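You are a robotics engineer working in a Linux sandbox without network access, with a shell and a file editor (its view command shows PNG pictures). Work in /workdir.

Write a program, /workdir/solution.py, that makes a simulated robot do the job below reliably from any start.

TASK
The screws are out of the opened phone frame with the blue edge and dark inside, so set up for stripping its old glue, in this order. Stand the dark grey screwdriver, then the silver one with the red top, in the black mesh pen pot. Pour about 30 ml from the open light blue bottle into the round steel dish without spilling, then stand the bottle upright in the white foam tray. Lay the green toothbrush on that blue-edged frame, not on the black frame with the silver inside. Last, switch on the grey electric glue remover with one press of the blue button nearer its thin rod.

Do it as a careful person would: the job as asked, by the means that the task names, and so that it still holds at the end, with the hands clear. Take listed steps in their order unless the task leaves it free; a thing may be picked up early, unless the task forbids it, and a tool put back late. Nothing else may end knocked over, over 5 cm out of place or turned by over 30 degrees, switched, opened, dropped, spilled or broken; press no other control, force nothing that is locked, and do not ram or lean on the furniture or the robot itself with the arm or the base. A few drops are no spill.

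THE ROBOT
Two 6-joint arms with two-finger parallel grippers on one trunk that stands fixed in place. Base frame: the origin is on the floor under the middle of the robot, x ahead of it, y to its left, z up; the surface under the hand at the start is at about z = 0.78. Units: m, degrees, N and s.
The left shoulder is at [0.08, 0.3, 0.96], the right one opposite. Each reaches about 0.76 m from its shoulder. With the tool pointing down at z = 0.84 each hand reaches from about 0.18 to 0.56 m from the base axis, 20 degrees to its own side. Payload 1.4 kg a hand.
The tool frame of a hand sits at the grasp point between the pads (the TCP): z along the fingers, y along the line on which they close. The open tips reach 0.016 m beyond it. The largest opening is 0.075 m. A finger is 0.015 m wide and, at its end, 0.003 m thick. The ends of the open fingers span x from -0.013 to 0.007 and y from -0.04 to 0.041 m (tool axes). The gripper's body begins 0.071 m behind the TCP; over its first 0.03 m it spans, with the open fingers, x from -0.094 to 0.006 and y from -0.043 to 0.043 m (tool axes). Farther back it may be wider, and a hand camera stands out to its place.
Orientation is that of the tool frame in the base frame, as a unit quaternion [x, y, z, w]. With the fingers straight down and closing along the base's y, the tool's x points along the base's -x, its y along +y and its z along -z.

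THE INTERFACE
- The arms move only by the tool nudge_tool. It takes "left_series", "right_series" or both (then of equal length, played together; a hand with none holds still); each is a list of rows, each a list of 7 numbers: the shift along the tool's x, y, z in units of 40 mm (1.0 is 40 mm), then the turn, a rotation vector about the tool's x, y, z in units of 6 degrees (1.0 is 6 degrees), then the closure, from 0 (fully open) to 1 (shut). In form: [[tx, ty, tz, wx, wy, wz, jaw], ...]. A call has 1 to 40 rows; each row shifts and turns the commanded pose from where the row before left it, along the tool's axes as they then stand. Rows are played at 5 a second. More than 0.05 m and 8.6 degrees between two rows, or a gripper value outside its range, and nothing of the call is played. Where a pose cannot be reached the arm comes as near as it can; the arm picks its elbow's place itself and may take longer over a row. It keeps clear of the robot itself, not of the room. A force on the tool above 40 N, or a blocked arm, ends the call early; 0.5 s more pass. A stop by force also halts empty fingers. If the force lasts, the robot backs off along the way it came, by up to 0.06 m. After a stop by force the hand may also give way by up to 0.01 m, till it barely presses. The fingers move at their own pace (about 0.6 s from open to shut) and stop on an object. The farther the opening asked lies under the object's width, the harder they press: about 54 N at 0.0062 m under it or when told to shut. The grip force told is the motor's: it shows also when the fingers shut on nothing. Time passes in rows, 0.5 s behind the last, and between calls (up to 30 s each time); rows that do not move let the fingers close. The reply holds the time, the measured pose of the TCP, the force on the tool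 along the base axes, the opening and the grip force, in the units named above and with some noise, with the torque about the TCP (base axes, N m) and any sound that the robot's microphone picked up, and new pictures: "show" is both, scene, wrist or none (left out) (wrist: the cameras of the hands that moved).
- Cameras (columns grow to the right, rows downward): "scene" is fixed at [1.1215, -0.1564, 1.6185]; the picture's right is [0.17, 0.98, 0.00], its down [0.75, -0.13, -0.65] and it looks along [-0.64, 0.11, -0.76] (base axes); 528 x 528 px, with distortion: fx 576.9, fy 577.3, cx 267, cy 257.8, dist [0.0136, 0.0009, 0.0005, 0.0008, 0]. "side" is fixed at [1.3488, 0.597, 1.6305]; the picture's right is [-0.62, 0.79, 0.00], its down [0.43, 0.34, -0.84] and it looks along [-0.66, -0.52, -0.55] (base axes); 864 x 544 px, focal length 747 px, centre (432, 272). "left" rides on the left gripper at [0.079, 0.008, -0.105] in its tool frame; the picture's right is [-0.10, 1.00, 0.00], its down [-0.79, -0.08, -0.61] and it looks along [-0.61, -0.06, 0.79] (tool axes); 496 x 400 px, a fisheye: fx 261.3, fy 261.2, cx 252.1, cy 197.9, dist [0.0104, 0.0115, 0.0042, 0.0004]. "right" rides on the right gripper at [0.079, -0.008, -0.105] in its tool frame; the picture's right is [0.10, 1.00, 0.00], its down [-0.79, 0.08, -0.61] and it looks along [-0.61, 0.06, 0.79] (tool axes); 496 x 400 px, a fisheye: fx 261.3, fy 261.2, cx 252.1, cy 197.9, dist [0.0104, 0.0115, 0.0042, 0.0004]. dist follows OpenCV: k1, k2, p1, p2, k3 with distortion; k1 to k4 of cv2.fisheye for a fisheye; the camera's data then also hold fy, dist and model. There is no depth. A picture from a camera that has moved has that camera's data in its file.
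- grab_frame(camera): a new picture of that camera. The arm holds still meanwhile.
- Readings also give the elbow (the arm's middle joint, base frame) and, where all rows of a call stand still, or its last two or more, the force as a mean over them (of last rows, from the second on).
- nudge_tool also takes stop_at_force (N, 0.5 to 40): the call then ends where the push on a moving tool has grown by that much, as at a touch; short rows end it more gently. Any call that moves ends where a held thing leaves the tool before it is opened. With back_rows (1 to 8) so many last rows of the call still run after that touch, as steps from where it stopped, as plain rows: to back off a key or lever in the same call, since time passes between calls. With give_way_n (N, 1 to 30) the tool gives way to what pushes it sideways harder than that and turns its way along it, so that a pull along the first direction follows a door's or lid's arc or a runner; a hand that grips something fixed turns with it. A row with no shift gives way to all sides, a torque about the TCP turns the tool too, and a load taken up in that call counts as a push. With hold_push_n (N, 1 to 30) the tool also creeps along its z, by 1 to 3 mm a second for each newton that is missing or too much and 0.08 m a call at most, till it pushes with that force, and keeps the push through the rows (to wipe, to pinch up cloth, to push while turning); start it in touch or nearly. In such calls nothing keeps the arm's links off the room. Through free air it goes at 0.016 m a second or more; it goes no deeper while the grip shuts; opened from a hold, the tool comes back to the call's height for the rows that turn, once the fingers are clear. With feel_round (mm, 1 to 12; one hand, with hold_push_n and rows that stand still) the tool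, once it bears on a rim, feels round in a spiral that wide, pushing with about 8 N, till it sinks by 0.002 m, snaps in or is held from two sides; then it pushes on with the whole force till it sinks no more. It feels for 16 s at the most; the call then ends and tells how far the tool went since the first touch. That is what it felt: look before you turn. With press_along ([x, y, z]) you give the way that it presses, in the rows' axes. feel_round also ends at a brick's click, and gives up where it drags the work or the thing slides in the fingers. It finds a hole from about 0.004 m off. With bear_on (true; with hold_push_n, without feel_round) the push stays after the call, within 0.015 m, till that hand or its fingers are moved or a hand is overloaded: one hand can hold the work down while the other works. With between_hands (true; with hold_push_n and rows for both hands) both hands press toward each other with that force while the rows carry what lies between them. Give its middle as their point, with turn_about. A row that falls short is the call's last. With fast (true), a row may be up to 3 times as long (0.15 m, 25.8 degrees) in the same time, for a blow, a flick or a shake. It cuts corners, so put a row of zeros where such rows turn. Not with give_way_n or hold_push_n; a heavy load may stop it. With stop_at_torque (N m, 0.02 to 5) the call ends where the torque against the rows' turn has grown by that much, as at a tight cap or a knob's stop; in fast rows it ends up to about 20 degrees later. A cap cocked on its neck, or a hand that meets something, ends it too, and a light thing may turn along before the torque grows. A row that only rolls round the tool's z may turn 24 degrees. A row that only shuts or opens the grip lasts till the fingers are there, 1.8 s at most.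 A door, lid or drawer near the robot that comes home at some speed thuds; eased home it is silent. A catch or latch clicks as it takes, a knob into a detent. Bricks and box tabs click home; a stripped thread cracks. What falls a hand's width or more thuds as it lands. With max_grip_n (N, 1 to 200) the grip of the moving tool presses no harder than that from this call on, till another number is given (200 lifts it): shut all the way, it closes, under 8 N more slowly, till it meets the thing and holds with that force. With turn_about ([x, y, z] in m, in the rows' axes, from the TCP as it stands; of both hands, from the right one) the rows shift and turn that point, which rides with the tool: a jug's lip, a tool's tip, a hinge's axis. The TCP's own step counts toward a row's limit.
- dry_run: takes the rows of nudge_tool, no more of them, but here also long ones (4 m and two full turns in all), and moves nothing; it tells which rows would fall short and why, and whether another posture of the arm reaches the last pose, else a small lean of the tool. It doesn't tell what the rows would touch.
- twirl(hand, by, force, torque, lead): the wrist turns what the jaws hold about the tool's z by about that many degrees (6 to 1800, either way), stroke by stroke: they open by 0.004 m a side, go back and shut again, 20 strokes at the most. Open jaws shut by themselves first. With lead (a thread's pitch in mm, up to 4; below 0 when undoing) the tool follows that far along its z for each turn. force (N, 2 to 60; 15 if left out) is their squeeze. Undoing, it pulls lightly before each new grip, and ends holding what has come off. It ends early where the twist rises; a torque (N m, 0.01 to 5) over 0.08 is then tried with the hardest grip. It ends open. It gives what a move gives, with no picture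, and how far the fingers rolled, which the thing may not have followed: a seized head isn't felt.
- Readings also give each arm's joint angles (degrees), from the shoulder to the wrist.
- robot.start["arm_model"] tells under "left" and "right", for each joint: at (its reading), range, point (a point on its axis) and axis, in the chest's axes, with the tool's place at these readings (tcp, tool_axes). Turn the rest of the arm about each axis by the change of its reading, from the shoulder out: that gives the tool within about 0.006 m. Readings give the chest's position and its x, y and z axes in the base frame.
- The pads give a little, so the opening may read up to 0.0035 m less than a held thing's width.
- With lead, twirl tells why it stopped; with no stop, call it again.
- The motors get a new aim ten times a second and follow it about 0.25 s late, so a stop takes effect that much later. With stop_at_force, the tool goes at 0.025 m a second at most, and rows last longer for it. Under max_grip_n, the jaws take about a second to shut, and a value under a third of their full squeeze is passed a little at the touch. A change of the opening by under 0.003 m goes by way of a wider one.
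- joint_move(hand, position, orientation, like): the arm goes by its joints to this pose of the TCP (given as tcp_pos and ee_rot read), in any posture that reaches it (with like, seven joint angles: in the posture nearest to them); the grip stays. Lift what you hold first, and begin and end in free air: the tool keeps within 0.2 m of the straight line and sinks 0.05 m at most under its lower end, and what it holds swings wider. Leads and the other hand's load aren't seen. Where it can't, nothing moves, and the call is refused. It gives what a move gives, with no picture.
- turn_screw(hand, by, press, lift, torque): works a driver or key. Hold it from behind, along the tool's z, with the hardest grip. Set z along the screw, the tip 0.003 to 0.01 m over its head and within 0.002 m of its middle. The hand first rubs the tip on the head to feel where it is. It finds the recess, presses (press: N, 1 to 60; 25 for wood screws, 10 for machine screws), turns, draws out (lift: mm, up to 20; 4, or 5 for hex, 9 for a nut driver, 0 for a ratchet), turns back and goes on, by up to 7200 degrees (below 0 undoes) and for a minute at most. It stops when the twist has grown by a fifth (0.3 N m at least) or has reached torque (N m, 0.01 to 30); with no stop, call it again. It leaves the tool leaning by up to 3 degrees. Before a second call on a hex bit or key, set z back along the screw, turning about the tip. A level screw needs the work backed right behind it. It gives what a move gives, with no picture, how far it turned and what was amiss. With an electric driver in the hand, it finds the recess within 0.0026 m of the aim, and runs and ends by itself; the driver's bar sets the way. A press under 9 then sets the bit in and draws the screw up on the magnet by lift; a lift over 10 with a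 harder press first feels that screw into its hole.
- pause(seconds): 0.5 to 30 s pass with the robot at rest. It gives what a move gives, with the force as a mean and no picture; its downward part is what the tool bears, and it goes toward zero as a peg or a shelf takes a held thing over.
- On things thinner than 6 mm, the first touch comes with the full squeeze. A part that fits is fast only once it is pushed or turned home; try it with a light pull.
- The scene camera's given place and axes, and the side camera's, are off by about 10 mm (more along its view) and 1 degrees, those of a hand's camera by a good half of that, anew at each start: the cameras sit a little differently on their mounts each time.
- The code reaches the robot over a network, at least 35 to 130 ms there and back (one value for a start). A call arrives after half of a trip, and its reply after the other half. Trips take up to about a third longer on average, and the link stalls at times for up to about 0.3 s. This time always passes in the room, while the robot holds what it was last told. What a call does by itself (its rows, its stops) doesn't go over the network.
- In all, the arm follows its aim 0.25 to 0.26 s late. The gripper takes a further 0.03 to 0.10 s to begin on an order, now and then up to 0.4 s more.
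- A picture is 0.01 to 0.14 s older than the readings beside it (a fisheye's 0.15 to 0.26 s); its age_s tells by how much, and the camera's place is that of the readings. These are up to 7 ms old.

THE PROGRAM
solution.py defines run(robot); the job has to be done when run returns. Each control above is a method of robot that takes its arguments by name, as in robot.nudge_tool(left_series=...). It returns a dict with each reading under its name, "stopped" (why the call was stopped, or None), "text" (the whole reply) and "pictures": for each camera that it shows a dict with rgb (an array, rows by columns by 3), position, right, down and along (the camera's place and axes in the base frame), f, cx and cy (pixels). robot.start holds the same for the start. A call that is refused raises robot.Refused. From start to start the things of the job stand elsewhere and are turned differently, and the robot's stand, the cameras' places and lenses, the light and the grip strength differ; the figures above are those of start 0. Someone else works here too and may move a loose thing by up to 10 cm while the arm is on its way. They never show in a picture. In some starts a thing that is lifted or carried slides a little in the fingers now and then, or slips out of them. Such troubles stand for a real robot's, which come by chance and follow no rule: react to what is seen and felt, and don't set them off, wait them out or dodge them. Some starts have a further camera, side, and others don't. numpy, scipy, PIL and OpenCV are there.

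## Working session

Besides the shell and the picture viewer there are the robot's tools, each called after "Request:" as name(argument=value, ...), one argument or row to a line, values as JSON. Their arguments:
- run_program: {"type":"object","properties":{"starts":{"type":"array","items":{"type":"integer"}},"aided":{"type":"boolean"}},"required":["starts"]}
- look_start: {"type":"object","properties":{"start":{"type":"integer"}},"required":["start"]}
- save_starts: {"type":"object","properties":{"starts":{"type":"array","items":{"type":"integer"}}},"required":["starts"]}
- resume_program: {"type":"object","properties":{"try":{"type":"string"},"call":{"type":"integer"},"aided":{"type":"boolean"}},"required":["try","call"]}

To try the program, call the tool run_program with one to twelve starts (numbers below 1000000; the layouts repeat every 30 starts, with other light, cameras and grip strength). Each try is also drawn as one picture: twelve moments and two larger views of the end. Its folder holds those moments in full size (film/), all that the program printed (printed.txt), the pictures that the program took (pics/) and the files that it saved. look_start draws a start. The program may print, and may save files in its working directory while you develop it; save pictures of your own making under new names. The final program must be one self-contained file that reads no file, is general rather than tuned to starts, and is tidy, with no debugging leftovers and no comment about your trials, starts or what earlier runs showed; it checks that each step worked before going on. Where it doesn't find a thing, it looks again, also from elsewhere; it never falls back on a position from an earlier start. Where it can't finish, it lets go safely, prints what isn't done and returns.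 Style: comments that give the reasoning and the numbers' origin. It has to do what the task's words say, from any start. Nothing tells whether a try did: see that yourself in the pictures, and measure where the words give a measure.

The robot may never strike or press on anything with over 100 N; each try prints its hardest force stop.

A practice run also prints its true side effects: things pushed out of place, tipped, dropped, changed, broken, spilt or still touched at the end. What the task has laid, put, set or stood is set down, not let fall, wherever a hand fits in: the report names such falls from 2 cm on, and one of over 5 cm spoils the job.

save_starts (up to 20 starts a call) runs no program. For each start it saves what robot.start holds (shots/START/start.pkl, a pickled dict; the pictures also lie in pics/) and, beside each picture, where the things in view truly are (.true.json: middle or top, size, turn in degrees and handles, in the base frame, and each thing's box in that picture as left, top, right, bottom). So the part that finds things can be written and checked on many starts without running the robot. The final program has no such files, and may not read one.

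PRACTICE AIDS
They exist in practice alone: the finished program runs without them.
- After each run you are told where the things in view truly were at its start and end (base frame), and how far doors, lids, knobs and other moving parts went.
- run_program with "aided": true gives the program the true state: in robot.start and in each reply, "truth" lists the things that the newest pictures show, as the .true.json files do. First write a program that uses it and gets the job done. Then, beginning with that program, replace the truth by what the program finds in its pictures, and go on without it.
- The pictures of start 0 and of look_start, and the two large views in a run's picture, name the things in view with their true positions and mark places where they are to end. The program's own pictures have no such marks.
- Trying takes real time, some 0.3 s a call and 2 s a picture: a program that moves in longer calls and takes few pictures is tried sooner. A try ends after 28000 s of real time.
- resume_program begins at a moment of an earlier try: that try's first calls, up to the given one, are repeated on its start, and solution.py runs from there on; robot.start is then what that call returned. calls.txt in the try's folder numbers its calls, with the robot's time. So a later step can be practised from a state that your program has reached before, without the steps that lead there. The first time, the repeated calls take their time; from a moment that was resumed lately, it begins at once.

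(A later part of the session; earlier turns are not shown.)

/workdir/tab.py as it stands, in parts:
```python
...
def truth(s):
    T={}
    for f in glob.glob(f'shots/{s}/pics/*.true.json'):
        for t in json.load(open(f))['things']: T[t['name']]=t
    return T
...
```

```bash
cd /workdir; cat src/c_motion.py src/e_job.py
```

```text
# ---------------------------------------------------------------------------
# What the arms must keep clear of
# ---------------------------------------------------------------------------

def balls(points, radius):
    """Rows of x, y, z and radius: the form in which all moving shapes are checked."""
    points = np.asarray(points, float)
    return np.concatenate([points, np.broadcast_to(radius, points.shape[:-1])[..., None]], -1)


def carried(frame, shape):
    """A shape of balls given in a frame, in the base frame."""
    return balls(apply(frame, shape[:, :3]), shape[:, 3])


def gap_between(a, b):
    """The least gap between two shapes (or stacks of shapes) of balls."""
    apart = np.linalg.norm(a[..., :, None, :3] - b[..., None, :, :3], axis=-1)
    return (apart - a[..., :, None, 3] - b[..., None, :, 3]).min((-1, -2))


def gap_to_tube(shape, centre, radius, height, wall):
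    """The least gap to an upright tube on the bench; a wall as thick as the radius makes it solid."""
    aside = abs(np.linalg.norm(shape[..., :2] - centre[:2], axis=-1) - (radius - wall / 2)) - wall / 2
    above = shape[..., 2] - BENCH - height
    outside = np.hypot(np.maximum(aside, 0), np.maximum(above, 0))
    return (outside + np.minimum(np.maximum(aside, above), 0) - shape[..., 3]).min(-1)


class Room:
    """A cautious height map of the bench, plus the tall things of the job as exact shapes."""

    CELL = 0.008
    FLAT, TALLEST = 0.025, 0.26   # phones and tools lying down; a spray can

    def __init__(self):
        self.xs, self.ys = np.arange(-0.1, 1.0, self.CELL), np.arange(-0.95, 0.95, self.CELL)
        self.zs = np.arange(0, self.TALLEST + 0.1, self.CELL)
        # name -> centre, radius, height, wall; the first is the post in the middle of the beam
        self.tubes = {"post": (np.zeros(2), 0.05, 1.0, 0.05)}
        self.set_heights(np.full((len(self.xs), len(self.ys)), self.TALLEST))

    def carve(self, views):
        """Wherever a camera sees the bench or its mat through a point, that point is free."""
        levels = self.zs[self.zs < self.TALLEST]
        grid = plan_grid(self.xs, self.ys, BENCH)
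        hull, votes = np.full(grid.shape[:2], self.TALLEST), np.zeros(grid.shape[:2], int)
        for view in views:
            ground = cv2.erode(view.ground, np.ones((3, 3)))
            free = np.array([view.sample(ground, grid + z * UP) > 0.9 for z in levels])
            hull = np.minimum(hull, np.where(free.any(0), levels[free.argmax(0)], self.TALLEST))
            votes += free[0]
        # Beside the bench no bench is seen either, but nothing stands there.
        top = np.zeros(votes.shape, np.uint8)
        seen = cv2.erode((votes >= 2).astype(np.uint8), np.ones((3, 3)))
        cv2.fillConvexPoly(top, cv2.convexHull(cv2.findNonZero(seen)), 1)
        hull = ndimage.grey_opening(hull * top, 3)
        # Over a flat thing the carving leaves a tent, which rises no steeper than the cameras look
        # down. Only what is steeper or higher than that counts as tall.
        inward = ndimage.distance_transform_edt(hull > 0, sampling=self.CELL)
        tall = ndimage.binary_dilation(hull > np.minimum(0.045 + inward, 0.12), iterations=5)
        self.set_heights(np.where(tall, hull, np.minimum(hull, self.FLAT)))

    def set_heights(self, heights):
        self.heights = heights
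        solid = self.zs <= heights[..., None]
        self.distance = ndimage.distance_transform_edt(~solid, sampling=self.CELL).astype(np.float32)

    def note_tube(self, name, centre, radius, height, wall):
        """Keep an exact shape for this thing, in place of its coarse outline in the height map."""
        self.tubes[name] = centre, radius, height, wall
        near = np.hypot(self.xs[:, None] - centre[0], self.ys - centre[1]) < radius + 0.03
        if self.heights[near].max(initial=0) > self.FLAT:
            self.set_heights(np.where(near, np.minimum(self.heights, self.FLAT), self.heights))

    def gap(self, shape, skip=(), over=0.0):
        """The least gap of a shape to the room; the height map counts only from `over` upward."""
        cells = (shape[..., :3] - [self.xs[0], self.ys[0], BENCH - over]) / self.CELL
        distance = ndimage.map_coordinates(self.distance, np.moveaxis(cells, -1, 0), order=1, mode="nearest")
        gaps = [(distance - shape[..., 3]).min(-1)]
        gaps += [gap_to_tube(shape, *tube) for name, tube in self.tubes.items() if name not in skip]
        return np.min(gaps, 0)


# ---------------------------------------------------------------------------
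# One arm: its moves are planned in true poses and sent in the poses that it reads
# ---------------------------------------------------------------------------

# The gripper's body, its motors, and the camera on its stalk (tool frame).
HAND = np.vstack([balls(np.stack(combinations([-0.082, -0.044, -0.006], [-0.032, 0, 0.032], -0.08), 1), 0.017),
                  [[-0.044, 0, -0.115, 0.035], [-0.044, 0, -0.165, 0.04], [-0.085, 0, -0.105, 0.02],
                   [0.035, 0, -0.118, 0.012], [0.083, 0, -0.112, 0.026]]])
# Two corners of the beam that carries the arms, with the berth that the robot gives it (by dry runs).
BEAM = np.array([[-0.17, -0.45, 0.6], [0.175, 0.45, 0.875]])
STEADY, GENTLE = (0.03, 7.0), (0.012, 3.0)   # paces: metres and degrees in a row


class Arm:
    def __init__(self, robot, side, survey, room):
        self.robot, self.side, self.survey, self.room = robot, side, survey, room
        self.chain, self.reply = survey.chains[side], robot.start
        self.other = None
        self.aim = self.told             # the commanded pose, which the rows add up from
        self.opening = self.width        # the commanded opening
        self.load = np.zeros((0, 4))     # the shape of what it holds (tool frame)
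        self.random = np.random.default_rng(0)

    # -- readings

    @property
    def told(self):
        return pose(Rotation.from_quat(self.reply[self.side + "_ee_rot"]).as_matrix(),
                    self.reply[self.side + "_tcp_pos"])

    @property
    def tool(self):
        return self.survey.correct(self.side, self.told)

    @property
    def q(self):
        return np.radians(self.reply[self.side + "_joint angles"])[Chain.JOINTS] + self.survey.offsets[self.side]

    @property
    def width(self):
        return self.reply[self.side + "_grip_width"]

    def look(self):
        """A picture from this hand, once it is at rest (the pictures are up to 0.26 s old)."""
        self.send([self.aim], show="wrist")
        picture = self.reply["pictures"][self.side]
        return self.survey.place(View(self.side, picture, self.told, self.width))

    # -- checks on postures; q may be a whole stack of them

    def slack(self, q):
        """How far (radians) the joints stay from their ends and from a stretched elbow."""
        told = q - self.survey.offsets[self.side]
        low = self.chain.limits[:, 0].copy()
        low[2] = np.radians(25)   # the arm is fully stretched at 14 degrees
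        return np.nan_to_num(np.minimum(told - low, self.chain.limits[:, 1] - told).min(-1), nan=-1)

    def limbs(self, q):
        """Balls along the upper arm and the forearm, and for the wrist's motor."""
        points, _ = self.chain.joints(q)
        wrist = apply(self.chain.forward(q), self.chain.wrist[None])[..., 0, :]
        part = np.linspace(0, 1, 5)[:, None]
        runs = [points[..., k, None, :] * (1 - part) + points[..., k + 1, None, :] * part for k in (1, 2)]
        return balls(np.concatenate([*runs, (wrist + 1.7 * (points[..., 4, :] - wrist))[..., None, :]], -2), 0.04)

    def fingers(self, opening):
        return balls(np.vstack([finger_points(opening, sign, 7) for sign in (-1, 1)]), 0.0)

    def gap(self, q, opening=None, skip=(), working=False):
        """The least gap of the arm and its load to anything; -1 where the robot would balk.

        When `working`, the fingers and the load may come down among flat things (up to 4 cm).
        """
        tool, limbs = self.chain.forward(q), self.limbs(q)
        hand = carried(tool, HAND)
        slim = carried(tool, np.vstack([self.fingers(self.width if opening is None else opening), self.load]))
        whole = np.concatenate([hand, slim[..., ::3, :], limbs[..., -1:, :]], -2)
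        to_beam = np.linalg.norm(whole[..., :3] - np.clip(whole[..., :3], *BEAM), axis=-1) - whole[..., 3]
        own = np.min([to_beam.min(-1), gap_between(whole, limbs[..., :4, :]) - 0.02,
                      gap_between(whole[..., len(HAND) - 1:-1, :], limbs[..., 4:9, :]) - 0.015], 0)
        others = np.vstack([self.other.limbs(self.other.q), carried(self.other.tool, HAND[-5:]),
                            carried(self.other.tool, np.array([[0, 0, -0.02, 0.05]]))])
        gap = np.min([self.room.gap(np.concatenate([hand, limbs[..., 4:, :]], -2)),
                      self.room.gap(slim, skip, 0.04 if working else 0.0),
                      gap_between(np.concatenate([whole, limbs[..., 4:, :]], -2), others) - 0.02], 0)
        return np.where(own > 0, gap, -1)

    def rate(self, tools, opening=None, skip=()):
        """For each run of tool poses (n, steps, 4, 4): its joints' slack and its least gap."""
        q = self.chain.backward(tools)
        slack, gap = self.slack(q).min(-1), np.full(len(q), -1.0)
        possible = np.flatnonzero(slack > 0.03)
        for i in range(0, len(possible), 200):
            part = possible[i:i + 200]
            gap[part] = self.gap(q[part], opening, skip, working=True).min(-1)
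        return slack, gap

    # -- moves

    def rows(self, aims):
        """The rows that lead from the present commanded pose through these."""
        steps = inverse(np.array([self.aim, *aims[:-1]])) @ np.array(aims)
        closure = np.full(len(steps), np.clip(1 - self.opening / FULL_OPEN, 0, 1))
        return {self.side + "_series": np.c_[steps[:, :3, 3] / 0.04, np.degrees(rotvec(steps)) / 6, closure].tolist()}

    def send(self, aims, **options):
        """Play one row for each of these commanded poses."""
        for i in range(0, len(aims), 40):
            self.reply = self.robot.nudge_tool(**self.rows(aims[i:i + 40]), **options)
            self.aim = aims[i:i + 40][-1]
            trouble = self.reply["stopped"] or next((key for key in self.reply if "out of reach" in key), None)
            if trouble:
                self.aim = self.told
                raise Setback(f"the {self.side} arm did not finish its move ({trouble})")

    def aims(self, postures, pace):
        """Commanded poses through these true postures, in steps no longer than the pace."""
        told = np.vstack([self.chain.backward(self.aim), postures - self.survey.offsets[self.side]])
        told[0] = np.where(np.isnan(told[0]), told[1], told[0])
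        dense = np.vstack([np.linspace(a, b, 2 + int(abs(b - a).max() / 0.02))[1:] for a, b in zip(told, told[1:])])
        dense = np.vstack([told[0], dense])
        tools = self.chain.forward(dense)
        steps = inverse(tools[:-1]) @ tools[1:]
        effort = np.max([np.linalg.norm(steps[:, :3, 3], axis=1) / pace[0],
                         np.degrees(np.linalg.norm(rotvec(steps), axis=1)) / pace[1],
                         np.degrees(abs(np.diff(dense, axis=0)).max(1)) / (1.5 * pace[1])], 0)
        effort = np.r_[0, np.cumsum(effort + 1e-9)]
        marks = np.linspace(0, effort[-1], int(np.ceil(effort[-1])) + 1)[1:]
        return self.chain.forward(np.stack([np.interp(marks, effort, joint) for joint in dense.T], 1))

    def drive(self, postures, pace=STEADY, **options):
        self.send(self.aims(postures, pace), **options)

    def allowed(self, postures):
        """Whether the robot's own check against meeting itself passes this path."""
        aims = self.aims(postures, STEADY)
        aims = aims[np.unique(np.linspace(0, len(aims) - 1, 40).astype(int))]
        return not any("fall short" in key for key in self.robot.dry_run(**self.rows(aims)))

    def line(self, goal, pace=STEADY, **options):
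        """Go straight to a true pose."""
        start = self.tool
        postures = self.chain.backward(np.array([blend(start, goal, part) for part in np.linspace(0, 1, 9)[1:]]))
        if self.slack(postures[-1]) < -0.02 or np.isnan(postures).any():
            raise Setback(f"the {self.side} arm cannot follow its path")
        self.drive(postures, pace, **options)

    def settle(self, goal, within=0.001):
        """The soft joints stop some millimetres short; aim beyond the goal until the hand is there."""
        wanted = self.chain.backward(goal)
        for _ in range(6):
            if np.linalg.norm(self.tool[:3, 3] - goal[:3, 3]) < within:
                break
            missing = wanted - self.chain.backward(self.tool)
            self.drive([self.chain.backward(self.aim) + self.survey.offsets[self.side] + missing], GENTLE)

    def travel(self, goal, pace=STEADY):
        """Go to a true pose by a path of postures that keeps clear of everything."""
        start, end = self.q, self.chain.backward(goal)
        if self.slack(end) < 0:
            raise Setback(f"the {self.side} arm cannot reach its goal")
        ends = self.gap(np.array([start, end]))

        def clear(a, b):
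            run = np.linspace(a, b, 3 + int(abs(b - a).max() / 0.04))
            at = self.chain.forward(run)[:, :3, 3]
            # 3 cm all round, except that it may leave and arrive at a tighter spot.
            wanted = np.min([ends[k] - 0.004 + 0.2 * np.linalg.norm(at - tool[:3, 3], axis=1)
                             for k, tool in enumerate((self.tool, goal))], 0)
            return (self.gap(run) >= np.minimum(wanted, 0.03)).all()

        # A roadmap of postures: above both ends, then scattered ones, until a way is found.
        nodes, reached = [start], {0: [start]}
        lifted = [self.chain.backward(shift(z=rise) @ tool) for tool in (self.tool, goal) for rise in (0.05, 0.11)]
        nodes += [q for q in lifted if self.slack(q) > 0] + [end]
        last, tried = len(nodes) - 1, set()
        for _ in range(25):
            for _ in range(4):
                for j, i in itertools.product([last, *range(len(nodes))], list(reached)):
                    if j not in reached and last not in reached and (i, j) not in tried:
                        tried.add((i, j))
                        if clear(nodes[i], nodes[j]):
                            reached[j] = reached[i] + [nodes[j]]
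            if last in reached:
                return self.drive(np.array(reached[last][1:]), pace)
            more = (start + self.random.random((60, 1)) * (end - start)
                    + self.random.normal(0, 0.3, (60, 6)) - [0, 0.25, 0, 0.15, 0, 0])
            more = more[self.slack(more) > 0.05]
            nodes += list(more[self.gap(more) > 0.04][:3])
        raise Setback(f"the {self.side} arm finds no clear path")

    def grip(self, opening, **options):
        self.opening = opening
        self.send([self.aim], **options)


# ---------------------------------------------------------------------------
# The job
# ---------------------------------------------------------------------------

class Cell:
    """The robot at its bench: both arms, the calibration and the obstacles."""

    def __init__(self, robot):
        self.robot, self.room = robot, Room()
        self.survey = Survey({side: Chain(robot.start, side) for side in SIDES})
        self.arms = {side: Arm(robot, side, self.survey, self.room) for side in SIDES}
        self.arms["left"].other, self.arms["right"].other = self.arms["right"], self.arms["left"]
        self.fixed = [camera for camera in ("scene", "side") if camera in robot.start["pictures"]]

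    def overview(self):
        """New pictures from the fixed cameras."""
        return [self.survey.place(View(camera, self.robot.grab_frame(camera=camera)["pictures"][camera]))
                for camera in self.fixed]

    def rest_pose(self, arm):
        """High and drawn in, where the hand hides nothing and is clear of the tallest thing."""
        return shift(0.27, arm.chain.base[1], BENCH + 0.33) @ turn("y", -0.6) @ DOWN

    def park(self, arm):
        if np.linalg.norm((arm.tool - self.rest_pose(arm))[:3, 3]) > 0.03:
            arm.travel(self.rest_pose(arm))

    def rise(self, arm):
        """Leave the start posture. Nothing is known of the bench yet, so the way is upward."""
        for tilt in (0.0, 0.3, 0.5):   # a tightly folded arm can only rise with its hand tilting forward
            raised = pose((turn("y", -tilt) @ arm.tool)[:3, :3], arm.tool[:3, 3] + 0.04 * UP)
            path = arm.chain.backward(np.array([raised, self.rest_pose(arm)]))
            if not np.isnan(path).any() and arm.allowed(path):
                return arm.drive(path)
        raise Setback(f"the {arm.side} arm cannot leave its start posture")

    def look_round(self, arm, count):
        """Take pictures of the bench from postures as unlike each other as possible."""
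        survey = self.survey
        mine = [view for view in survey.views if view.camera == arm.side]
        tried = [np.nan_to_num(arm.chain.backward(view.tool)) for view in mine]
        size = 2500
        tools = (shift(*arm.chain.base[:2]) @ turn("z", arm.random.uniform(-1.3, 1.3, size))
                 @ shift(x=arm.random.uniform(0.25, 0.55, size), z=BENCH + arm.random.uniform(0.14, 0.36, size))
                 @ turn("y", -arm.random.uniform(-0.1, 0.7, size)) @ turn("x", arm.random.uniform(-0.45, 0.45, size))
                 @ DOWN @ turn("z", arm.random.uniform(-1.6, 1.6, size)))
        q = arm.chain.backward(tools)
        good = arm.slack(q) > 0.12
        good[good] = arm.gap(q[good], FULL_OPEN) > 0.035
        tools, q = tools[good], q[good]
        # How many of the marks near this arm each picture would show, within 0.45 m and 45 degrees.
        marks = survey.marks[np.linalg.norm(survey.marks - arm.chain.base, axis=1) < 0.72]
        lines = apply(inverse(tools @ inverse(mine[0].tool) @ mine[0].frame), marks)
        far = np.linalg.norm(lines, axis=-1)
        shown = ((far < 0.45) & (lines[..., 2] > 0.7 * far) & (lines[..., 1] < 0)).sum(1)
        good = shown >= np.percentile(shown, 60)
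        tools, q, chosen = tools[good], q[good], []
        for _ in range(count):
            unlike = np.linalg.norm((q[:, None] - np.array(tried)) * [1.3, 1.3, 1, 1, 1.3, 0.7], axis=-1).min(1)
            chosen.append(unlike.argmax())
            tried.append(q[chosen[-1]])
        arm.opening = FULL_OPEN
        while chosen:
            nearest = min(chosen, key=lambda k: abs(q[k] - arm.q).max())
            chosen.remove(nearest)
            arm.travel(tools[nearest])
            survey.add(arm.look())

    def get_bearings(self):
        """Calibrate the cameras and the arms, and map the obstacles."""
        pictures = self.robot.start["pictures"]
        for arm in self.arms.values():
            self.rise(arm)
        for view in self.overview():
            self.survey.add(view)
        for side, arm in self.arms.items():
            told = pose(Rotation.from_quat(self.robot.start[side + "_ee_rot"]).as_matrix(),
                        self.robot.start[side + "_tcp_pos"])
            self.survey.add(View(side, pictures[side], told, self.robot.start[side + "_grip_width"]))
        for side, arm in self.arms.items():
            self.look_round(arm, 4)             # above everything that could stand there
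            self.room.carve(self.survey.views)
            self.look_round(arm, 3)             # lower, now that the obstacles are known
            self.survey.find_tips([view for view in self.survey.views if view.camera == side][1:])
            self.park(arm)
        self.room.carve(self.survey.views)

    def peek(self, point, arms=None, avoid=(), far=0.19, slant=0.0):
        """A close picture of a point, about `slant` off the vertical and unlike the views in `avoid`."""
        best = []
        for arm in arms or self.arms.values():
            size, draw = 1500, arm.random.uniform
            heading = np.arctan2(*(point - arm.chain.base)[1::-1])
            # The point is to lie in the middle of the picture's upper half, clear of the fingers.
            ray = turn("z", draw(-np.pi, np.pi, size)) @ turn("y", draw(0, 1.1, size))
            away = far * draw(1, 1.6, size)
            tools = (pose(position=point) @ ray @ shift(z=away) @ inverse(pose(ray[:, :3, :3])) @ ray
                     @ turn("z", draw(-np.pi, np.pi, size)) @ DOWN @ turn("y", 0.33) @ shift(-0.079, 0, 0.105))
            q = arm.chain.backward(tools)
            good = np.flatnonzero(arm.slack(q) > 0.08)
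            good = good[arm.gap(q[good], FULL_OPEN) > 0.03] if len(good) else good
            for k in good:
                line = ray[k, :3, 2]
                alike = max([line @ unit(view.eye - point) for view in avoid], default=0)
                best.append((abs(np.arccos(line[2]) - slant) + 4 * away[k] + 6 * max(alike - 0.8, 0)
                             + 0.1 * abs(q[k] - arm.q).max(), arm, tools[k]))
        if not best:
            raise Setback("no hand can get a close view")
        _, arm, tool = min(best, key=lambda option: option[0])
        self.park(arm.other)
        arm.opening = FULL_OPEN
        arm.travel(tool)
        return arm.look()
```

```bash
cd /workdir; cat src/d_sight.py src/z_dev.py src/z_exp.py rp.py
```

```text
# ---------------------------------------------------------------------------
# Finding things: each is a set of coloured patches in space, fitted to all pictures at once
# ---------------------------------------------------------------------------

def spots(xs, ys, z):
    """Sample points as rows of x, y, z and a sideways shift, which only round outlines need."""
    return np.stack(combinations(xs, ys, z, 0.0), 1)


def ring(radii, z, x=0.0, count=24):
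    angle, radius = combinations(np.arange(count) * 2 * np.pi / count, radii)
    return np.stack(np.broadcast_arrays(x + radius * np.cos(angle), radius * np.sin(angle), z, 0.0), 1)


def border(x, y, z):
    along = np.linspace(-0.9, 0.9, 9)
    return np.vstack([spots(x * along, [-y, y], z), spots([-x, x], y * along[::2], z)])


def flanks(xs, aside):
    """Points on both sides of the x axis, as it is seen."""
    return np.stack(combinations(xs, 0.0, 0.0, [-aside, aside]), 1)


def skirt(points):
    """Points beside a rim. From one side the thing's wall hides them, so its foot may stand in."""
    return np.array([points, points * [1, 1, 0, 1]])


def lathe(axis, places, radii):
    """Points just inside and just outside the outline of a round part, from wherever it is seen."""
    along = np.linspace(places[0], places[-1], 3 + int((places[-1] - places[0]) / 0.007))
    radius = np.interp(along, places, radii)
    centres = along[:, None] * np.eye(3)[axis]
    inner = np.maximum(radius - 0.0015, 0)
    return [np.vstack([np.c_[centres, sign * aside] for aside in asides for sign in (-1, 1)])
            for asides in ((inner, 0.35 * inner), (radius + 0.0015, radius + 0.0035))]


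class Model:
    """What a thing looks like: patches that have a colour (+1) or must not have it (-1).

    The first patch surrounds the model's origin, or the point `level` above it; the search starts there.
    """

    def __init__(self, name, patches, level, rest=np.eye(4), axis=0, turns=1):
        self.name, self.patches, self.level, self.axis, self.turns = name, patches, level, axis, turns
        self.rest = shift(z=BENCH) @ rest   # its pose when it rests on the bench at the base's origin

    def lying(self, x, y, yaw):
        return shift(x, y) @ turn("z", yaw) @ self.rest

    def rate(self, patch, frames, views):
        """How well one patch fits, from 0 to 1, for each of these poses of the thing."""
        points, shade, sign = patch
        layers, points = len(points) if points.ndim == 3 else 1, points.reshape(-1, 4)
        centres = apply(frames, points[:, :3]).astype(np.float32)
        total = weights = 0
        for view in views:
            where, worth = centres, view.detail(frames[:, :3, 3])
            if points[:, 3].any():   # an outline is only good when it is seen from the side
                across = np.cross(frames[:, :3, self.axis], unit(frames[:, :3, 3] - view.eye))
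                where = centres + (points[:, 3:] * unit(across)[:, None]).astype(np.float32)
                worth = worth * (1.0 if isinstance(view, TopView) else (across ** 2).sum(1))
            seen = view.sample(view.tones, where)
            seen = seen.reshape(len(frames), layers, -1, 4)
            weight = seen[..., 3].min(1) * worth[:, None]
            total = total + (weight * (sign * (likeness(seen, shade) - 0.5)).max(1)).sum(1)
            weights = weights + weight.sum(1)
        return 0.5 + total / (weights + 0.01 * weight.shape[1])   # what no picture shows is undecided

    def score(self, frames, views):
        """The harmonic mean over the patches, which one bad patch pulls down."""
        return 1 / np.mean([1 / (0.1 + self.rate(patch, frames, views)) for patch in self.patches], 0) - 0.1

    def fit(self, posed, guess, spread, views, rounds=7):
        """Improve the numbers from which `posed` makes a pose, by trying random ones near the best."""
        random, spread = np.random.default_rng(0), np.array(spread, float)
        for _ in range(rounds):
            trials = guess + spread * random.normal(size=(50 * len(spread), len(spread)))
            elite = trials[np.argsort(-self.score(posed(*trials.T), views))[:5 * len(spread)]]
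            guess, spread = elite.mean(0), 0.3 * spread + 0.8 * elite.std(0)
        return self.score(posed(*guess)[None], views)[0], guess

    def candidates(self, top):
        """Places and turns that look promising in a top view; each patch weeds out more of them."""
        cells = top.grid[::2, ::2][(top.on_bench & (likeness(top.tones, self.patches[0][1]) > 0.3))[::2, ::2]]
        cell, yaw = combinations(np.arange(len(cells)), np.arange(self.turns) * 2 * np.pi / self.turns)
        guesses, cost = np.c_[cells[cell.astype(int), :2], yaw], np.zeros(len(yaw))
        for points, shade, sign in self.patches:
            points = points.reshape(-1, 4)
            points = points[abs(points[:, 2] + self.rest[2, 3] - top.grid[0, 0, 2]) < 0.013]
            if len(points) and len(guesses):
                points = points[::max(1, len(points) * len(guesses) // 1500000) | 1]
                rate = self.rate((points, shade, sign), self.lying(*guesses.T), [top])
                guesses, cost = guesses[rate > 0.2], (cost + 1 / (0.1 + rate))[rate > 0.2]
        guesses = guesses[np.argsort(cost)]
        distinct = []
        while len(guesses) and len(distinct) < 8:
            distinct.append(guesses[0])
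            guesses = guesses[(np.linalg.norm(guesses[:, :2] - guesses[0, :2], axis=1) > 0.02)
                              | (np.cos(guesses[:, 2] - guesses[0, 2]) < 0.5)]
        return distinct

    def find(self, views, top):
        """The best score and pose for the thing resting on the bench."""
        options = []
        for guess in self.candidates(top):
            place = self.lying(*guess)[:3, 3]
            best = sorted(views, key=lambda view: -view.detail(place) * view.sample(view.usable, place[None])[0])[:6]
            options.append((*self.fit(self.lying, guess, [0.004, 0.004, 0.05], best, 3), best))
        fits = [self.fit(self.lying, guess, [0.002, 0.002, 0.02], best)
                for _, guess, best in sorted(options, key=lambda option: -option[0])[:2]]
        score, guess = max(fits, key=lambda fit: fit[0], default=(0.0, np.zeros(3)))
        return score, self.lying(*guess)


class TopView(View):
    """The bench as from straight above, sharp at one height: the median of each cell's best views."""

    CELL = 0.0015

    def __init__(self, views, level, low, high):
        self.grid = plan_grid(*(np.arange(low[k], high[k], self.CELL) for k in (0, 1)), BENCH + level)
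        self.frame = shift(y=1.0, z=1000.0)
        seen = np.array([view.sample(view.tones, self.grid.astype(np.float32)) for view in views])
        weights = seen[..., 3] * [view.detail(self.grid) for view in views]
        order = np.argsort(-weights, 0)[:5]
        seen = np.take_along_axis(seen, order[..., None], 0)
        count = (seen[..., 3] > 0.99).sum(0)
        seen = np.sort(np.where(seen[..., 3:] > 0.99, seen, 9), 0)
        self.tones = np.take_along_axis(seen, np.maximum(count - 1, 0)[None, ..., None] // 2, 0)[0]
        self.tones[..., 3] = count > 0
        ground = cv2.erode((likeness(self.tones, GROUND) > 0.5).astype(np.uint8), np.ones((9, 9)))
        self.on_bench = np.zeros(ground.shape, np.uint8)
        if ground.any():
            cv2.fillConvexPoly(self.on_bench, cv2.convexHull(cv2.findNonZero(ground)), 1)
        self.on_bench = cv2.dilate(self.on_bench, np.ones((31, 31))) > 0

    def pixels(self, points):
        return ((points - self.grid[0, 0]) / self.CELL)[..., 1::-1]

    def detail(self, points):
        return np.ones(points.shape[:-1])


def round_part(axis, places, radii, shade, stout=1.0):
    """The two patches of a round part: its colour inside its outline, and not just outside."""
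    inside, outside = lathe(axis, places, radii)
    return [(inside, shade, 1), (outside * [1, 1, 1, stout], shade, -1)]


def tip_surround(x):
    """Bare ground on both sides of a screwdriver's bit, which ends at x, and beyond it."""
    return (np.vstack([spots(x - np.array([0, 0.006, 0.012, 0.018]), [-0.005, 0.005], 0.004),
                       spots(x + np.array([0.004, 0.007]), 0, 0)]) * [1, 1, 0, 1], GROUND, 1)


# All sizes are measured in close pictures of the things. The screwdrivers' x runs toward the tip,
# and their wide caps tilt them by 2 degrees.
GREY_DRIVER = Model("dark grey screwdriver", [
    *round_part(0, [-0.023, 0.023, 0.031], [0.0062, 0.0062, 0.003], DARK), tip_surround(0.053),
    *round_part(0, [-0.052, -0.026], [0.0045, 0.0045], DARK), (flanks(np.linspace(-0.02, 0.03, 6), 0.011), GROUND, 1),
    (flanks([-0.064, -0.06, -0.056], 0.0068), DARK, 1), (flanks([-0.069, -0.051], 0.0072), DARK, -1),
    (spots(np.linspace(0.035, 0.05, 5), 0, 0), GROUND, -1)], 0.007, shift(z=0.0068) @ turn("y", 0.035), turns=90)
SILVER_DRIVER = Model("silver screwdriver", [
    (flanks([-0.003, 0, 0.003], 0.0058), RED, 1), *round_part(0, [0.009, 0.062], [0.0047, 0.0047], SILVER),
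    tip_surround(0.133), *round_part(0, [0.064, 0.07, 0.091, 0.103], [0.0047, 0.0057, 0.0057, 0.003], SILVER),
    (flanks([-0.008, 0.008], 0.0065), RED, -1),
    (spots(np.linspace(0.108, 0.13, 6), 0, 0), GROUND, -1)], 0.007, shift(z=0.0085) @ turn("y", 0.035), turns=90)
# The toothbrush is 11 mm thick one way and 15 mm the other, and may lie either way.
TOOTHBRUSH = Model("green toothbrush", [
    *round_part(0, [-0.029, 0.0, 0.025], [0.0055, 0.006, 0.0045], GREEN, 1.25),
    *round_part(0, [-0.074, -0.033], [0.0055, 0.0055], DARK, 1.2),
    (lathe(0, [-0.09, -0.078], [0.004, 0.0055])[0], GREEN, 1),
    (spots(np.linspace(0.03, 0.05, 5), 0, 0), GREEN, 1)], 0.007, shift(z=0.006), turns=90)
POT = Model("pen pot", [
    (ring([0.015, 0.036], 0.003), DARK, 1), (skirt(ring([0.0425, 0.046], 0.098)), DARK, -1),
    (ring(0.039, 0.096, count=48), DARK, 1), (ring([0.0425, 0.045], 0.099), DARK, -1),
    (skirt(ring(0.05, 0.098)), GROUND, 1)], 0.007)
BOTTLE = Model("light blue bottle", [
    *round_part(2, [0.01, 0.05], [0.0183, 0.0183], LIGHT_BLUE), (ring(0.01, 0.028, count=8), LIGHT_BLUE, 1),
    (skirt(ring(0.03, 0.028)), LIGHT_BLUE, -1), (skirt(ring(0.026, 0.028)), GROUND, 1),
    (lathe(2, [0.055, 0.09], [0.0183, 0.0183])[1], LIGHT_BLUE, -1), (ring(0.0155, 0.097), LIGHT_BLUE, 1),
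    (ring([0.002, 0.0055], 0.122, count=8), BLACK, 1)], 0.028, axis=2)
DISH = Model("steel dish", [
    (ring([0.008, 0.02], 0.015), SILVER, 1), (ring([0.039, 0.043], 0.025), STEEL, 1),
    (skirt(ring(0.047, 0.025)), STEEL, -1), (skirt(ring([0.049, 0.055], 0.025)), GROUND, 1)], 0.028)
TRAY = Model("white foam tray", [
    (spots(np.linspace(-0.07, 0.07, 7), [-0.025, 0, 0.025], 0.005), WHITE, 1),
    (border(0.087, 0.043, 0.014), SILVER, 1), (skirt(border(0.092, 0.048, 0.014)), SILVER, -1),
    (skirt(border(0.097, 0.053, 0.014)), GROUND, 1)], 0.007, turns=60)
FRAME = Model("blue-edged phone frame", [
    (spots(np.linspace(-0.035, 0.034, 6), [-0.02, 0, 0.02], 0.005), DARK, 1),
    (spots(np.linspace(-0.06, 0.06, 13), [-0.0305, 0.0305], 0.007), SILVER, 1),
    (spots(0.041, np.linspace(-0.024, 0.024, 9), 0.006), SILVER, 1),
    (spots([-0.056, -0.05, 0.049, 0.053], [-0.015, 0, 0.015], 0.005), DARK, 1),
    (border(0.085, 0.042, 0.008), GROUND, 1)], 0.007, turns=90)
# Its origin lies under the power button; the rod points along x and the other button is 42 mm back.
REMOVER = Model("glue remover", [
    (ring(0.0035, 0.028, count=12), BLUE, 1), (ring(0.0035, 0.028, -0.042, 12), BLUE, 1),
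    (np.vstack([ring(radius, 0.028, x, 8) for x in (0, -0.042) for radius in (0.008, 0.011)]), BLUE, -1),
    (spots([-0.072, -0.066, -0.06, -0.054], [-0.006, 0, 0.006], 0.026), STEEL, 1),
    (spots([0.035, 0.045, 0.055], [-0.006, 0.006], 0.014), GROUND, 1),
    (spots(np.linspace(0.025, 0.08, 12), 0, 0.014), GROUND, -1)], 0.028, turns=72)
THINGS = [GREY_DRIVER, SILVER_DRIVER, TOOTHBRUSH, POT, BOTTLE, DISH, TRAY, FRAME, REMOVER]

import pickle, time, traceback
class Rec:
    def __init__(s,robot): s.robot=robot;s.start=robot.start;s.Refused=robot.Refused;s.log=[('start',{},robot.start)]
    def __getattr__(s,n):
        def f(**k):
            r=getattr(s.robot,n)(**k);s.log.append((n,k,r));return r
        return f
    def save(s): pickle.dump(s.log,open('log.pkl','wb'))
np.set_printoptions(suppress=True,precision=2,linewidth=200)
F=open('out.txt','w')
def P(*a): print(*a,file=F,flush=True)
def run(robot):
    robot=Rec(robot)
    try: exp(robot)
    except Exception: P(traceback.format_exc()); print('EXC')
    finally: robot.save()
def dump(c):
    pickle.dump([(v.camera,v.lens,v.told_tool,v.tool,v.frame,v.usable) for v in c.survey.views],open('views.pkl','wb'));np.save('h.npy',c.room.heights)
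def exp(robot):
    c=Cell(robot);c.get_bearings();S=c.survey;dump(c)
    T={}
    for l in robot.log:
        for t in l[2].get('truth',[]): T[t['name']]=t
    pickle.dump(T,open('truth.pkl','wb'));P(list(T))
    c.room.note_tube('pot',np.array(T['pen pot']['centre']),.055,.1,.055)
    c.room.note_tube('bottle',np.array(T['alcohol bottle']['centre']),.035,.125,.035)
    out=[]
    for n in ('grey precision screwdriver','silver precision screwdriver','cleaning toothbrush','pen pot','blue phone frame','electric glue remover','alcohol bottle','steel screw dish','foam screen tray'):
        if n not in T: continue
        p=np.array(T[n].get('centre',T[n].get('top')));vs=[]
        for sl in (0,.7):
            try: vs.append(c.peek(p,avoid=vs,slant=sl))
            except Setback as e: P(n,e)
        out+=[(n,(v.camera,v.lens,v.told_tool,v.tool,v.frame,v.usable)) for v in vs]
    pickle.dump(out,open('close.pkl','wb'))
"""replay a recorded try offline: rp.load(dir) -> robot ; rp.code() -> namespace"""
import pickle,glob,numpy as np
np.set_printoptions(suppress=True,precision=3,linewidth=200)
class End(BaseException): pass
class Replay:
    class Refused(Exception): pass
    def __init__(s,d):
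        s.log=pickle.load(open(d+'/log.pkl','rb'));s.start=s.log[0][2];s.i=0
    def __getattr__(s,n):
        def f(**k):
            s.i+=1
            if s.i>=len(s.log): raise End(f'log ended, wants {n}')
            if s.log[s.i][0]!=n: raise End(f'call {s.i}: wants {n}, log has {s.log[s.i][0]}')
            return s.log[s.i][2]
        return f
def code(g=None):
    g={} if g is None else g
    for f in sorted(glob.glob('/workdir/src/[a-y]_*.py')): exec(compile(open(f).read(),f,'exec'),g)
    return g
def last(s): return sorted(glob.glob(f'/workdir/runs/*_start{s}'))[-1]
def views(d,g):
    out=[]
    for cam,lens,tt,tool,frame,us in pickle.load(open(d+'/views.pkl','rb')):
        v=g['View'](cam,lens,tt,0.075);v.tool,v.frame=tool,frame;out.append(v)
    return out
def mk(t,g):
    cam,lens,tt,tool,frame,us=t;v=g['View'](cam,lens,tt,0.075);v.tool,v.frame=tool,frame;return v
def close(d,g): return [(n,mk(t,g)) for n,t in pickle.load(open(d+'/close.pkl','rb'))]
```

View /workdir/start0/pics/000_scene.png

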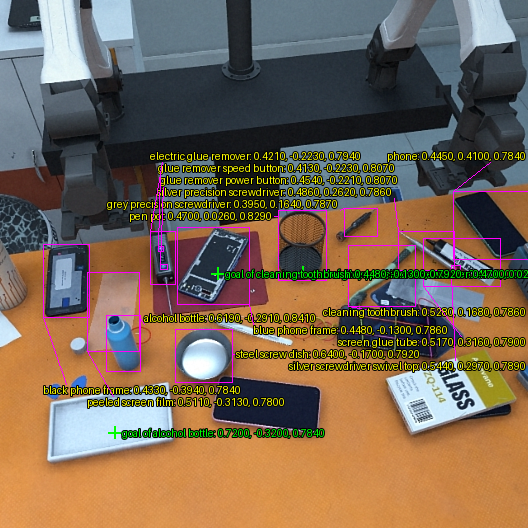

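View /workdir/start0/pics/000_side.png

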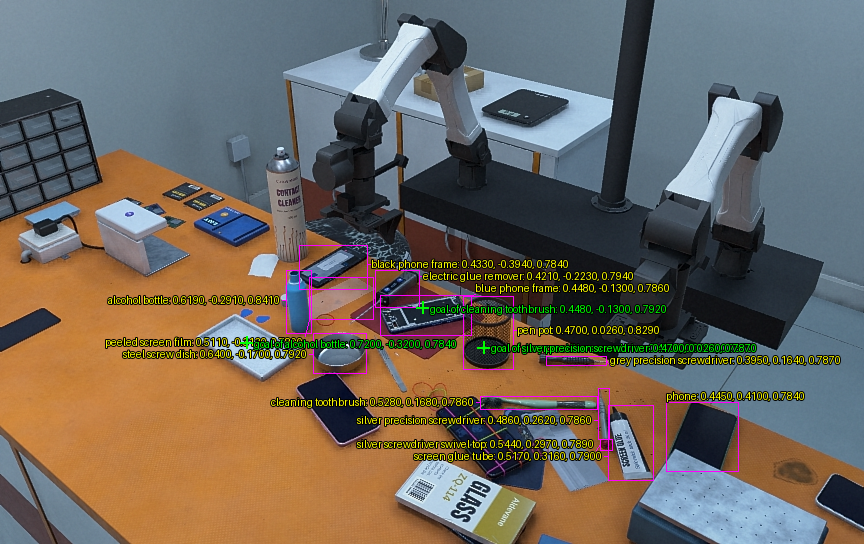

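```bash
cd /workdir; cat mock.py tab.py; ls runs; ls shots/0 shots/0/pics; python3 -c "
import json
t=json.load(open('shots/0/pics/000_scene.true.json'))
for x in (t if isinstance(t,list) else t.get('things',t)): print(x)
"
```

```text
"""kinematic stand-in for planning tests (no pictures beyond the start's)"""
import pickle,copy,numpy as np,rp
class Mock:
    class Refused(Exception): pass
    def __init__(s,n,g):
        s.g=g;s.start=pickle.load(open(f'/workdir/shots/{n}/start.pkl','rb'));s.r=dict(s.start);s.trace=[]
        s.ch={k:g['Chain'](s.start,k) for k in ('left','right')}
    def nudge_tool(s,**k):
        g=s.g;R=g['Rotation'];r=dict(s.r)
        for side in('left','right'):
            if side+'_series' not in k: continue
            T=g['pose'](R.from_quat(r[side+'_ee_rot']).as_matrix(),r[side+'_tcp_pos'])
            for row in k[side+'_series']:
                row=np.array(row);assert np.linalg.norm(row[:3])<=1.25 and np.linalg.norm(row[3:6])<=8.6/6
                T=T@g['twist'](np.r_[np.radians(row[3:6]*6),row[:3]*.04]);s.trace.append((side,s.ch[side].backward(T)))
            r[side+'_tcp_pos']=T[:3,3];r[side+'_ee_rot']=R.from_matrix(T[:3,:3]).as_quat();r[side+'_grip_width']=.075*(1-row[6])
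            r[side+'_joint angles']=np.insert(np.degrees(s.ch[side].backward(T)),2,0)
        s.r=r;return r
import json,glob,pickle,numpy as np
def truth(s):
    T={}
    for f in glob.glob(f'shots/{s}/pics/*.true.json'):
        for t in json.load(open(f))['things']: T[t['name']]=t
    return T
if __name__=='__main__':
    names=set()
    TT={s:truth(s) for s in range(40)}
    for T in TT.values(): names|=set(T)
    for n in sorted(names):
        P=np.array([T[n].get('centre',T[n].get('top')) for T in TT.values() if n in T])
        Y=np.array([T[n].get('yaw',0) for T in TT.values() if n in T])
        S=np.array([T[n].get('size',[0]) for T in TT.values() if n in T])
        print(f'{n:32s}',len(P),P.min(0),P.max(0),'yaw',Y.min(),Y.max(),'size',S.min(0),S.max(0))
    for s in range(40):
        d=pickle.load(open(f'shots/{s}/start.pkl','rb'))
        p=d['pictures']; T=TT[s]
        print(s,list(p)[3:],p['scene']['position'].round(2),p['scene']['rgb'].shape[:2],round(p['scene']['f']),p['left']['rgb'].shape[:2],round(p['left']['f']),d['left_tcp_pos'],d['chest position'],T['foam screen tray']['top'],T['foam screen tray']['yaw'])
003_start0
004_start0
004_start1
005_start0
006_start0
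007_start13
007_start15
007_start19
008_start13
008_start15
008_start19
009_start0
010_start13
010_start15
010_start19
011_start15
012_start0
012_start15
012_start23
012_start9
shots/0:
pics
start.pkl

shots/0/pics:
000_left.json
000_left.png
000_left.true.json
000_right.json
000_right.png
000_right.true.json
000_scene.json
000_scene.png
000_scene.true.json
000_side.json
000_side.png
000_side.true.json
{'name': 'grey precision screwdriver', 'centre': [0.395, 0.164, 0.787], 'size': [0.107, 0.014, 0.014], 'yaw': 125.0, 'tilt': 2, 'foot_top_z': [0.778, 0.796], 'box': [344, 208, 377, 236]}
{'name': 'pen pot', 'centre': [0.47, 0.026, 0.829], 'size': [0.08, 0.08, 0.098], 'yaw': 82.0, 'tilt': 0, 'foot_top_z': [0.78, 0.878], 'box': [278, 210, 326, 280]}
{'name': 'silver precision screwdriver', 'centre': [0.486, 0.262, 0.786], 'size': [0.128, 0.011, 0.011], 'yaw': -148.0, 'tilt': 2, 'foot_top_z': [0.779, 0.794], 'box': [398, 231, 454, 270]}
{'name': 'alcohol bottle', 'centre': [0.619, -0.291, 0.841], 'size': [0.037, 0.037, 0.123], 'yaw': -57.0, 'tilt': 0, 'foot_top_z': [0.78, 0.903], 'box': [106, 315, 140, 371]}
{'name': 'steel screw dish', 'centre': [0.64, -0.17, 0.792], 'size': [0.092, 0.09, 0.025], 'yaw': -90.0, 'tilt': 0, 'foot_top_z': [0.78, 0.805], 'box': [175, 329, 232, 382]}
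{'name': 'foam screen tray', 'top': [0.72, -0.32, 0.784], 'size': [0.166, 0.078], 'yaw': -90.0}
{'name': 'cleaning toothbrush', 'centre': [0.528, 0.168, 0.786], 'size': [0.188, 0.019, 0.011], 'yaw': -56.0, 'tilt': 0, 'foot_top_z': [0.78, 0.791], 'box': [348, 245, 415, 306]}
{'name': 'blue phone frame', 'centre': [0.448, -0.13, 0.786], 'size': [0.075, 0.162, 0.009], 'yaw': -123.0, 'tilt': 0, 'foot_top_z': [0.782, 0.791], 'box': [177, 227, 249, 304]}
{'name': 'glue remover power button', 'centre': [0.454, -0.221, 0.807], 'handles': [[0.454, -0.221, 0.808]], 'moves': 'slides', 'axis': [0.0, 0.0, -1.0], 'now': -0.0, 'shut_open': [0.0, 0.002], 'box': [160, 264, 167, 269]}
{'name': 'glue remover speed button', 'centre': [0.413, -0.223, 0.807], 'handles': [[0.413, -0.223, 0.808]], 'moves': 'slides', 'axis': [0.0, 0.0, -1.0], 'now': -0.0, 'shut_open': [0.0, 0.002], 'box': [158, 246, 163, 251]}
{'name': 'electric glue remover', 'centre': [0.421, -0.223, 0.794], 'size': [0.104, 0.031, 0.024], 'yaw': 3.0, 'tilt': 0, 'foot_top_z': [0.782, 0.806], 'box': [150, 231, 175, 284]}
{'name': 'black phone frame', 'centre': [0.433, -0.394, 0.784], 'size': [0.081, 0.153, 0.009], 'yaw': -90.0, 'tilt': 0, 'foot_top_z': [0.78, 0.789], 'box': [43, 244, 89, 317]}
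{'name': 'screen glue tube', 'centre': [0.517, 0.316, 0.79], 'size': [0.144, 0.042, 0.02], 'yaw': -138.0, 'tilt': 0, 'foot_top_z': [0.78, 0.8], 'box': [423, 238, 500, 286]}
{'name': 'phone', 'centre': [0.445, 0.41, 0.784], 'size': [0.076, 0.162, 0.009], 'yaw': -82.0, 'tilt': 0, 'foot_top_z': [0.78, 0.789], 'box': [453, 191, 528, 259]}
{'name': 'peeled screen film', 'centre': [0.511, -0.313, 0.78], 'corners': [[0.591, -0.293, 0.781], [0.436, -0.267, 0.78], [0.428, -0.333, 0.78], [0.588, -0.365, 0.78]], 'top_z': 0.783, 'own_corners': [[0.436, -0.267, 0.78], [0.428, -0.333, 0.78], [0.588, -0.365, 0.78], [0.591, -0.293, 0.781]], 'lies_open': 1.0, 'box': [87, 272, 139, 351]}
{'name': 'silver screwdriver swivel top', 'centre': [0.544, 0.297, 0.789], 'moves': 'turns', 'axis': [-0.85, -0.52, -0.03], 'pivot': [0.548, 0.3, 0.789], 'now': -0.0, 'shut_open': [0.0, 360.0], 'box': [451, 265, 460, 275]}
```

```bash
cd /workdir; python3 -c "
import tab,numpy as np
N=['grey precision screwdriver','silver precision screwdriver','pen pot','alcohol bottle','steel screw dish','foam screen tray','cleaning toothbrush','blue phone frame','electric glue remover']
print(' '.join(n[:16].ljust(17) for n in N))
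for s in range(30):
    T=tab.truth(s)
    print('%2d'%s,' '.join(('%4d %4d %4d   '%(*(1000*np.array(T[n].get('centre',T[n].get('top'))[:2])),T[n]['yaw']) if n in T else '-'*17) for n in N))
"; cat grip.py | head -40; ls pics view | head -80
```

```text
grey precision s  silver precision  pen pot           alcohol bottle    steel screw dish  foam screen tray  cleaning toothbr  blue phone frame  electric glue re 
 0  395  164  125     486  262 -148     470   26   82     619 -291  -57     640 -170  -90     720 -320  -90     528  168  -56     448 -130 -123     421 -223    3   
 1  395  214  125     486  312 -148     480   70  -90     626 -231 -179     611 -138    6     720 -270  -90     528  218  -56     448  -80 -123     421 -173    3   
 2  395  214  125     486  312 -148     470   71 -109     640 -262  -87     640 -120  -90     720 -270  -90     528  218  -56     448  -80 -123     421 -173    3   
 3  395  164  125     486  262 -148     391   36  -45     614 -279   88     640 -170  -90     720 -320  -90     528  168  -56     448 -130 -123     421 -223    3   
 4  395  164  125     486  262 -148     493    9  177     624 -260 -180     640 -170  -90     720 -320  -90     528  168  -56     448 -130 -123     421 -223    3   
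 5  395  214  125     486  312 -148     401   98    5     637 -267    0     610 -131   82     720 -270  -90     528  218  -56     448  -80 -123     421 -173    3   
 6  395  164  125     486  262 -148     461   11  180     636 -313   82     640 -170  -90     720 -320  -90     528  168  -56     448 -130 -123     421 -223    3   
 7  395  164  125     486  262 -148     384   47   98     631 -287 -166     640 -170  -90     720 -320  -90     528  168  -56     448 -130 -123     421 -223    3   
 8  395  164  125     486  262 -148     466    9    8     614 -291    3     640 -170  -90     720 -320  -90     528  168  -56     448 -130 -123     421 -223    3   
 9  395  214  125     486  312 -148     458   67   65     589 -369 -174     601 -137  -91     720 -270  -90     528  218  -56     448  -80 -123     421 -172    3   
10  395  214  125     486  312 -148     464   70   83     602 -368   -2     640 -120  -90     720 -270  -90     528  218  -56     448  -80 -123     421 -173    3   
11  395  214  125     486  312 -148     455   62   14     619 -258   30     640 -120  -90     720 -270  -90     528  218  -56     448  -80 -123     421 -173    3   
12  395  264  125     486  362 -148     402  152   20     637 -219  -11     640  -70  -90     720 -220  -90     528  268  -56     448  -30 -123    -----------------
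13  345  264  125     436  362 -148     340  123 -142     585 -217 -161     590  -70  -90     670 -220  -90     478  268  -56     398  -30 -123    -----------------
14  395  164  125     486  262 -148     462   27   85     624 -321  -12     608 -178  -86     720 -320  -90     528  168  -56     448 -130 -123     421 -223    3   
15  395 -163   80     528 -158  167     296 -272  -20     252 -626  -44     332 -573 -135     283 -735 -135     492 -255 -101     224 -406 -169     139 -449  -42   
16  395  214  125     486  312 -148     465   65   18     637 -262  -20     640 -120  -90     720 -270  -90     528  218  -56     448  -80 -123     421 -173    3   
17  345  264  125     436  362 -148     389  121   73     574 -158  -38     590  -70  -90     670 -220  -90     478  268  -56     398  -30 -123    -----------------
18  395  214  125     486  312 -148     474   57    0     616 -224 -178     640 -120  -90     720 -270  -90     528  218  -56     448  -80 -123     421 -173    3   
19  389  153   16     486  312 -148     412   72    5     633 -207 -107     640 -120  -90     720 -270  -90     528  218  -56     448  -80 -123     421 -173    3   
20  395  214  125     486  312 -148     400   84 -160     631 -271   60     640 -120  -90     720 -270  -90     528  218  -56     448  -80 -123     421 -173    3   
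21  345  264  125     436  362 -148     396  121  -78     587 -215  106     590  -70  -90     670 -220  -90     478  268  -56     398  -30 -123    -----------------
22  395  214  125     486  312 -148     407  106  -88     621 -259  -56     640 -120  -90     720 -270  -90     528  218  -56     448  -80 -123     421 -173    3   
23  400  245   17     486  362 -148     400  157  101     595 -338 -134     640  -70  -90     720 -220  -90     528  268  -56     448  -30 -123    -----------------
24  395  214  125     486  312 -148     503   71    3     629 -277  -28     640 -120  -90     720 -270  -90     528  218  -56     448  -80 -123     421 -173    3   
25  395  214  125     486  312 -148     480   70  -90     626 -204  171     640 -120  -90     720 -270  -90     528  218  -56     448  -80 -123     421 -173    3   
26  395  214  125     486  312 -148     480   70  -90     627 -224  123     640 -120  -90     720 -270  -90     528  218  -56     448  -80 -123     421 -173    3   
27  399  187  -20     486  312 -148     480   70  -90     634 -262   97     640 -120  -90     720 -270  -90     528  218  -56     448  -80 -123     421 -173    3   
28  395  264  125     486  362 -148     387  143   97     620 -172 -133     640  -70  -90     720 -220  -90     528  268  -56     448  -30 -123    -----------------
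29  395  214  125     486  312 -148     480   70  -90     613 -204    7     640 -120  -90     720 -270  -90     528  218  -56     448  -80 -123     421 -173    3   
from geo import *
st,log=pickle.load(open('runs/005_start0/log.pkl','rb'))
def ortho(r,p,ax,off=0):
    R=Rot.from_quat(r['right_ee_rot']).as_matrix();t=np.array(r['right_tcp_pos'])
    a,z=np.meshgrid(np.arange(-.16,.16,.00075),np.arange(-.25,.04,.00075))
    X=np.stack([a,0*a+off,z] if ax==0 else [0*a+off,a,z],-1)@R.T+t
    uv=proj(p,X).astype(np.float32);im=cv2.remap(p['rgb'],uv[...,0],uv[...,1],cv2.INTER_CUBIC)
    im=(255*np.clip(im/160,0,1)**.6).astype(np.uint8)
    for v in np.arange(-.15,.16,.05):
        for w in np.arange(-.25,.04,.05): cv2.circle(im,(int((v+.16)/.00075),int((w+.25)/.00075)),2,(255,0,0) if abs(v)+abs(w)>1e-6 else (0,255,0),-1)
    return im
A=[ortho(log[2][0],log[2][1],0),ortho(log[6][0],log[6][1],1,-.03),ortho(log[7][0],log[7][1],1,-.03)]
B=[ortho(log[8][0],log[8][2],0),ortho(log[4][0],log[4][2],1,-.03),ortho(log[5][0],log[5][2],1,-.03)]
cv2.imwrite('view/a.png',np.vstack([np.hstack(A),np.hstack(B)])[...,::-1])
pics:

view:
a.png
b.png
h.png
o.png
o1.png
```

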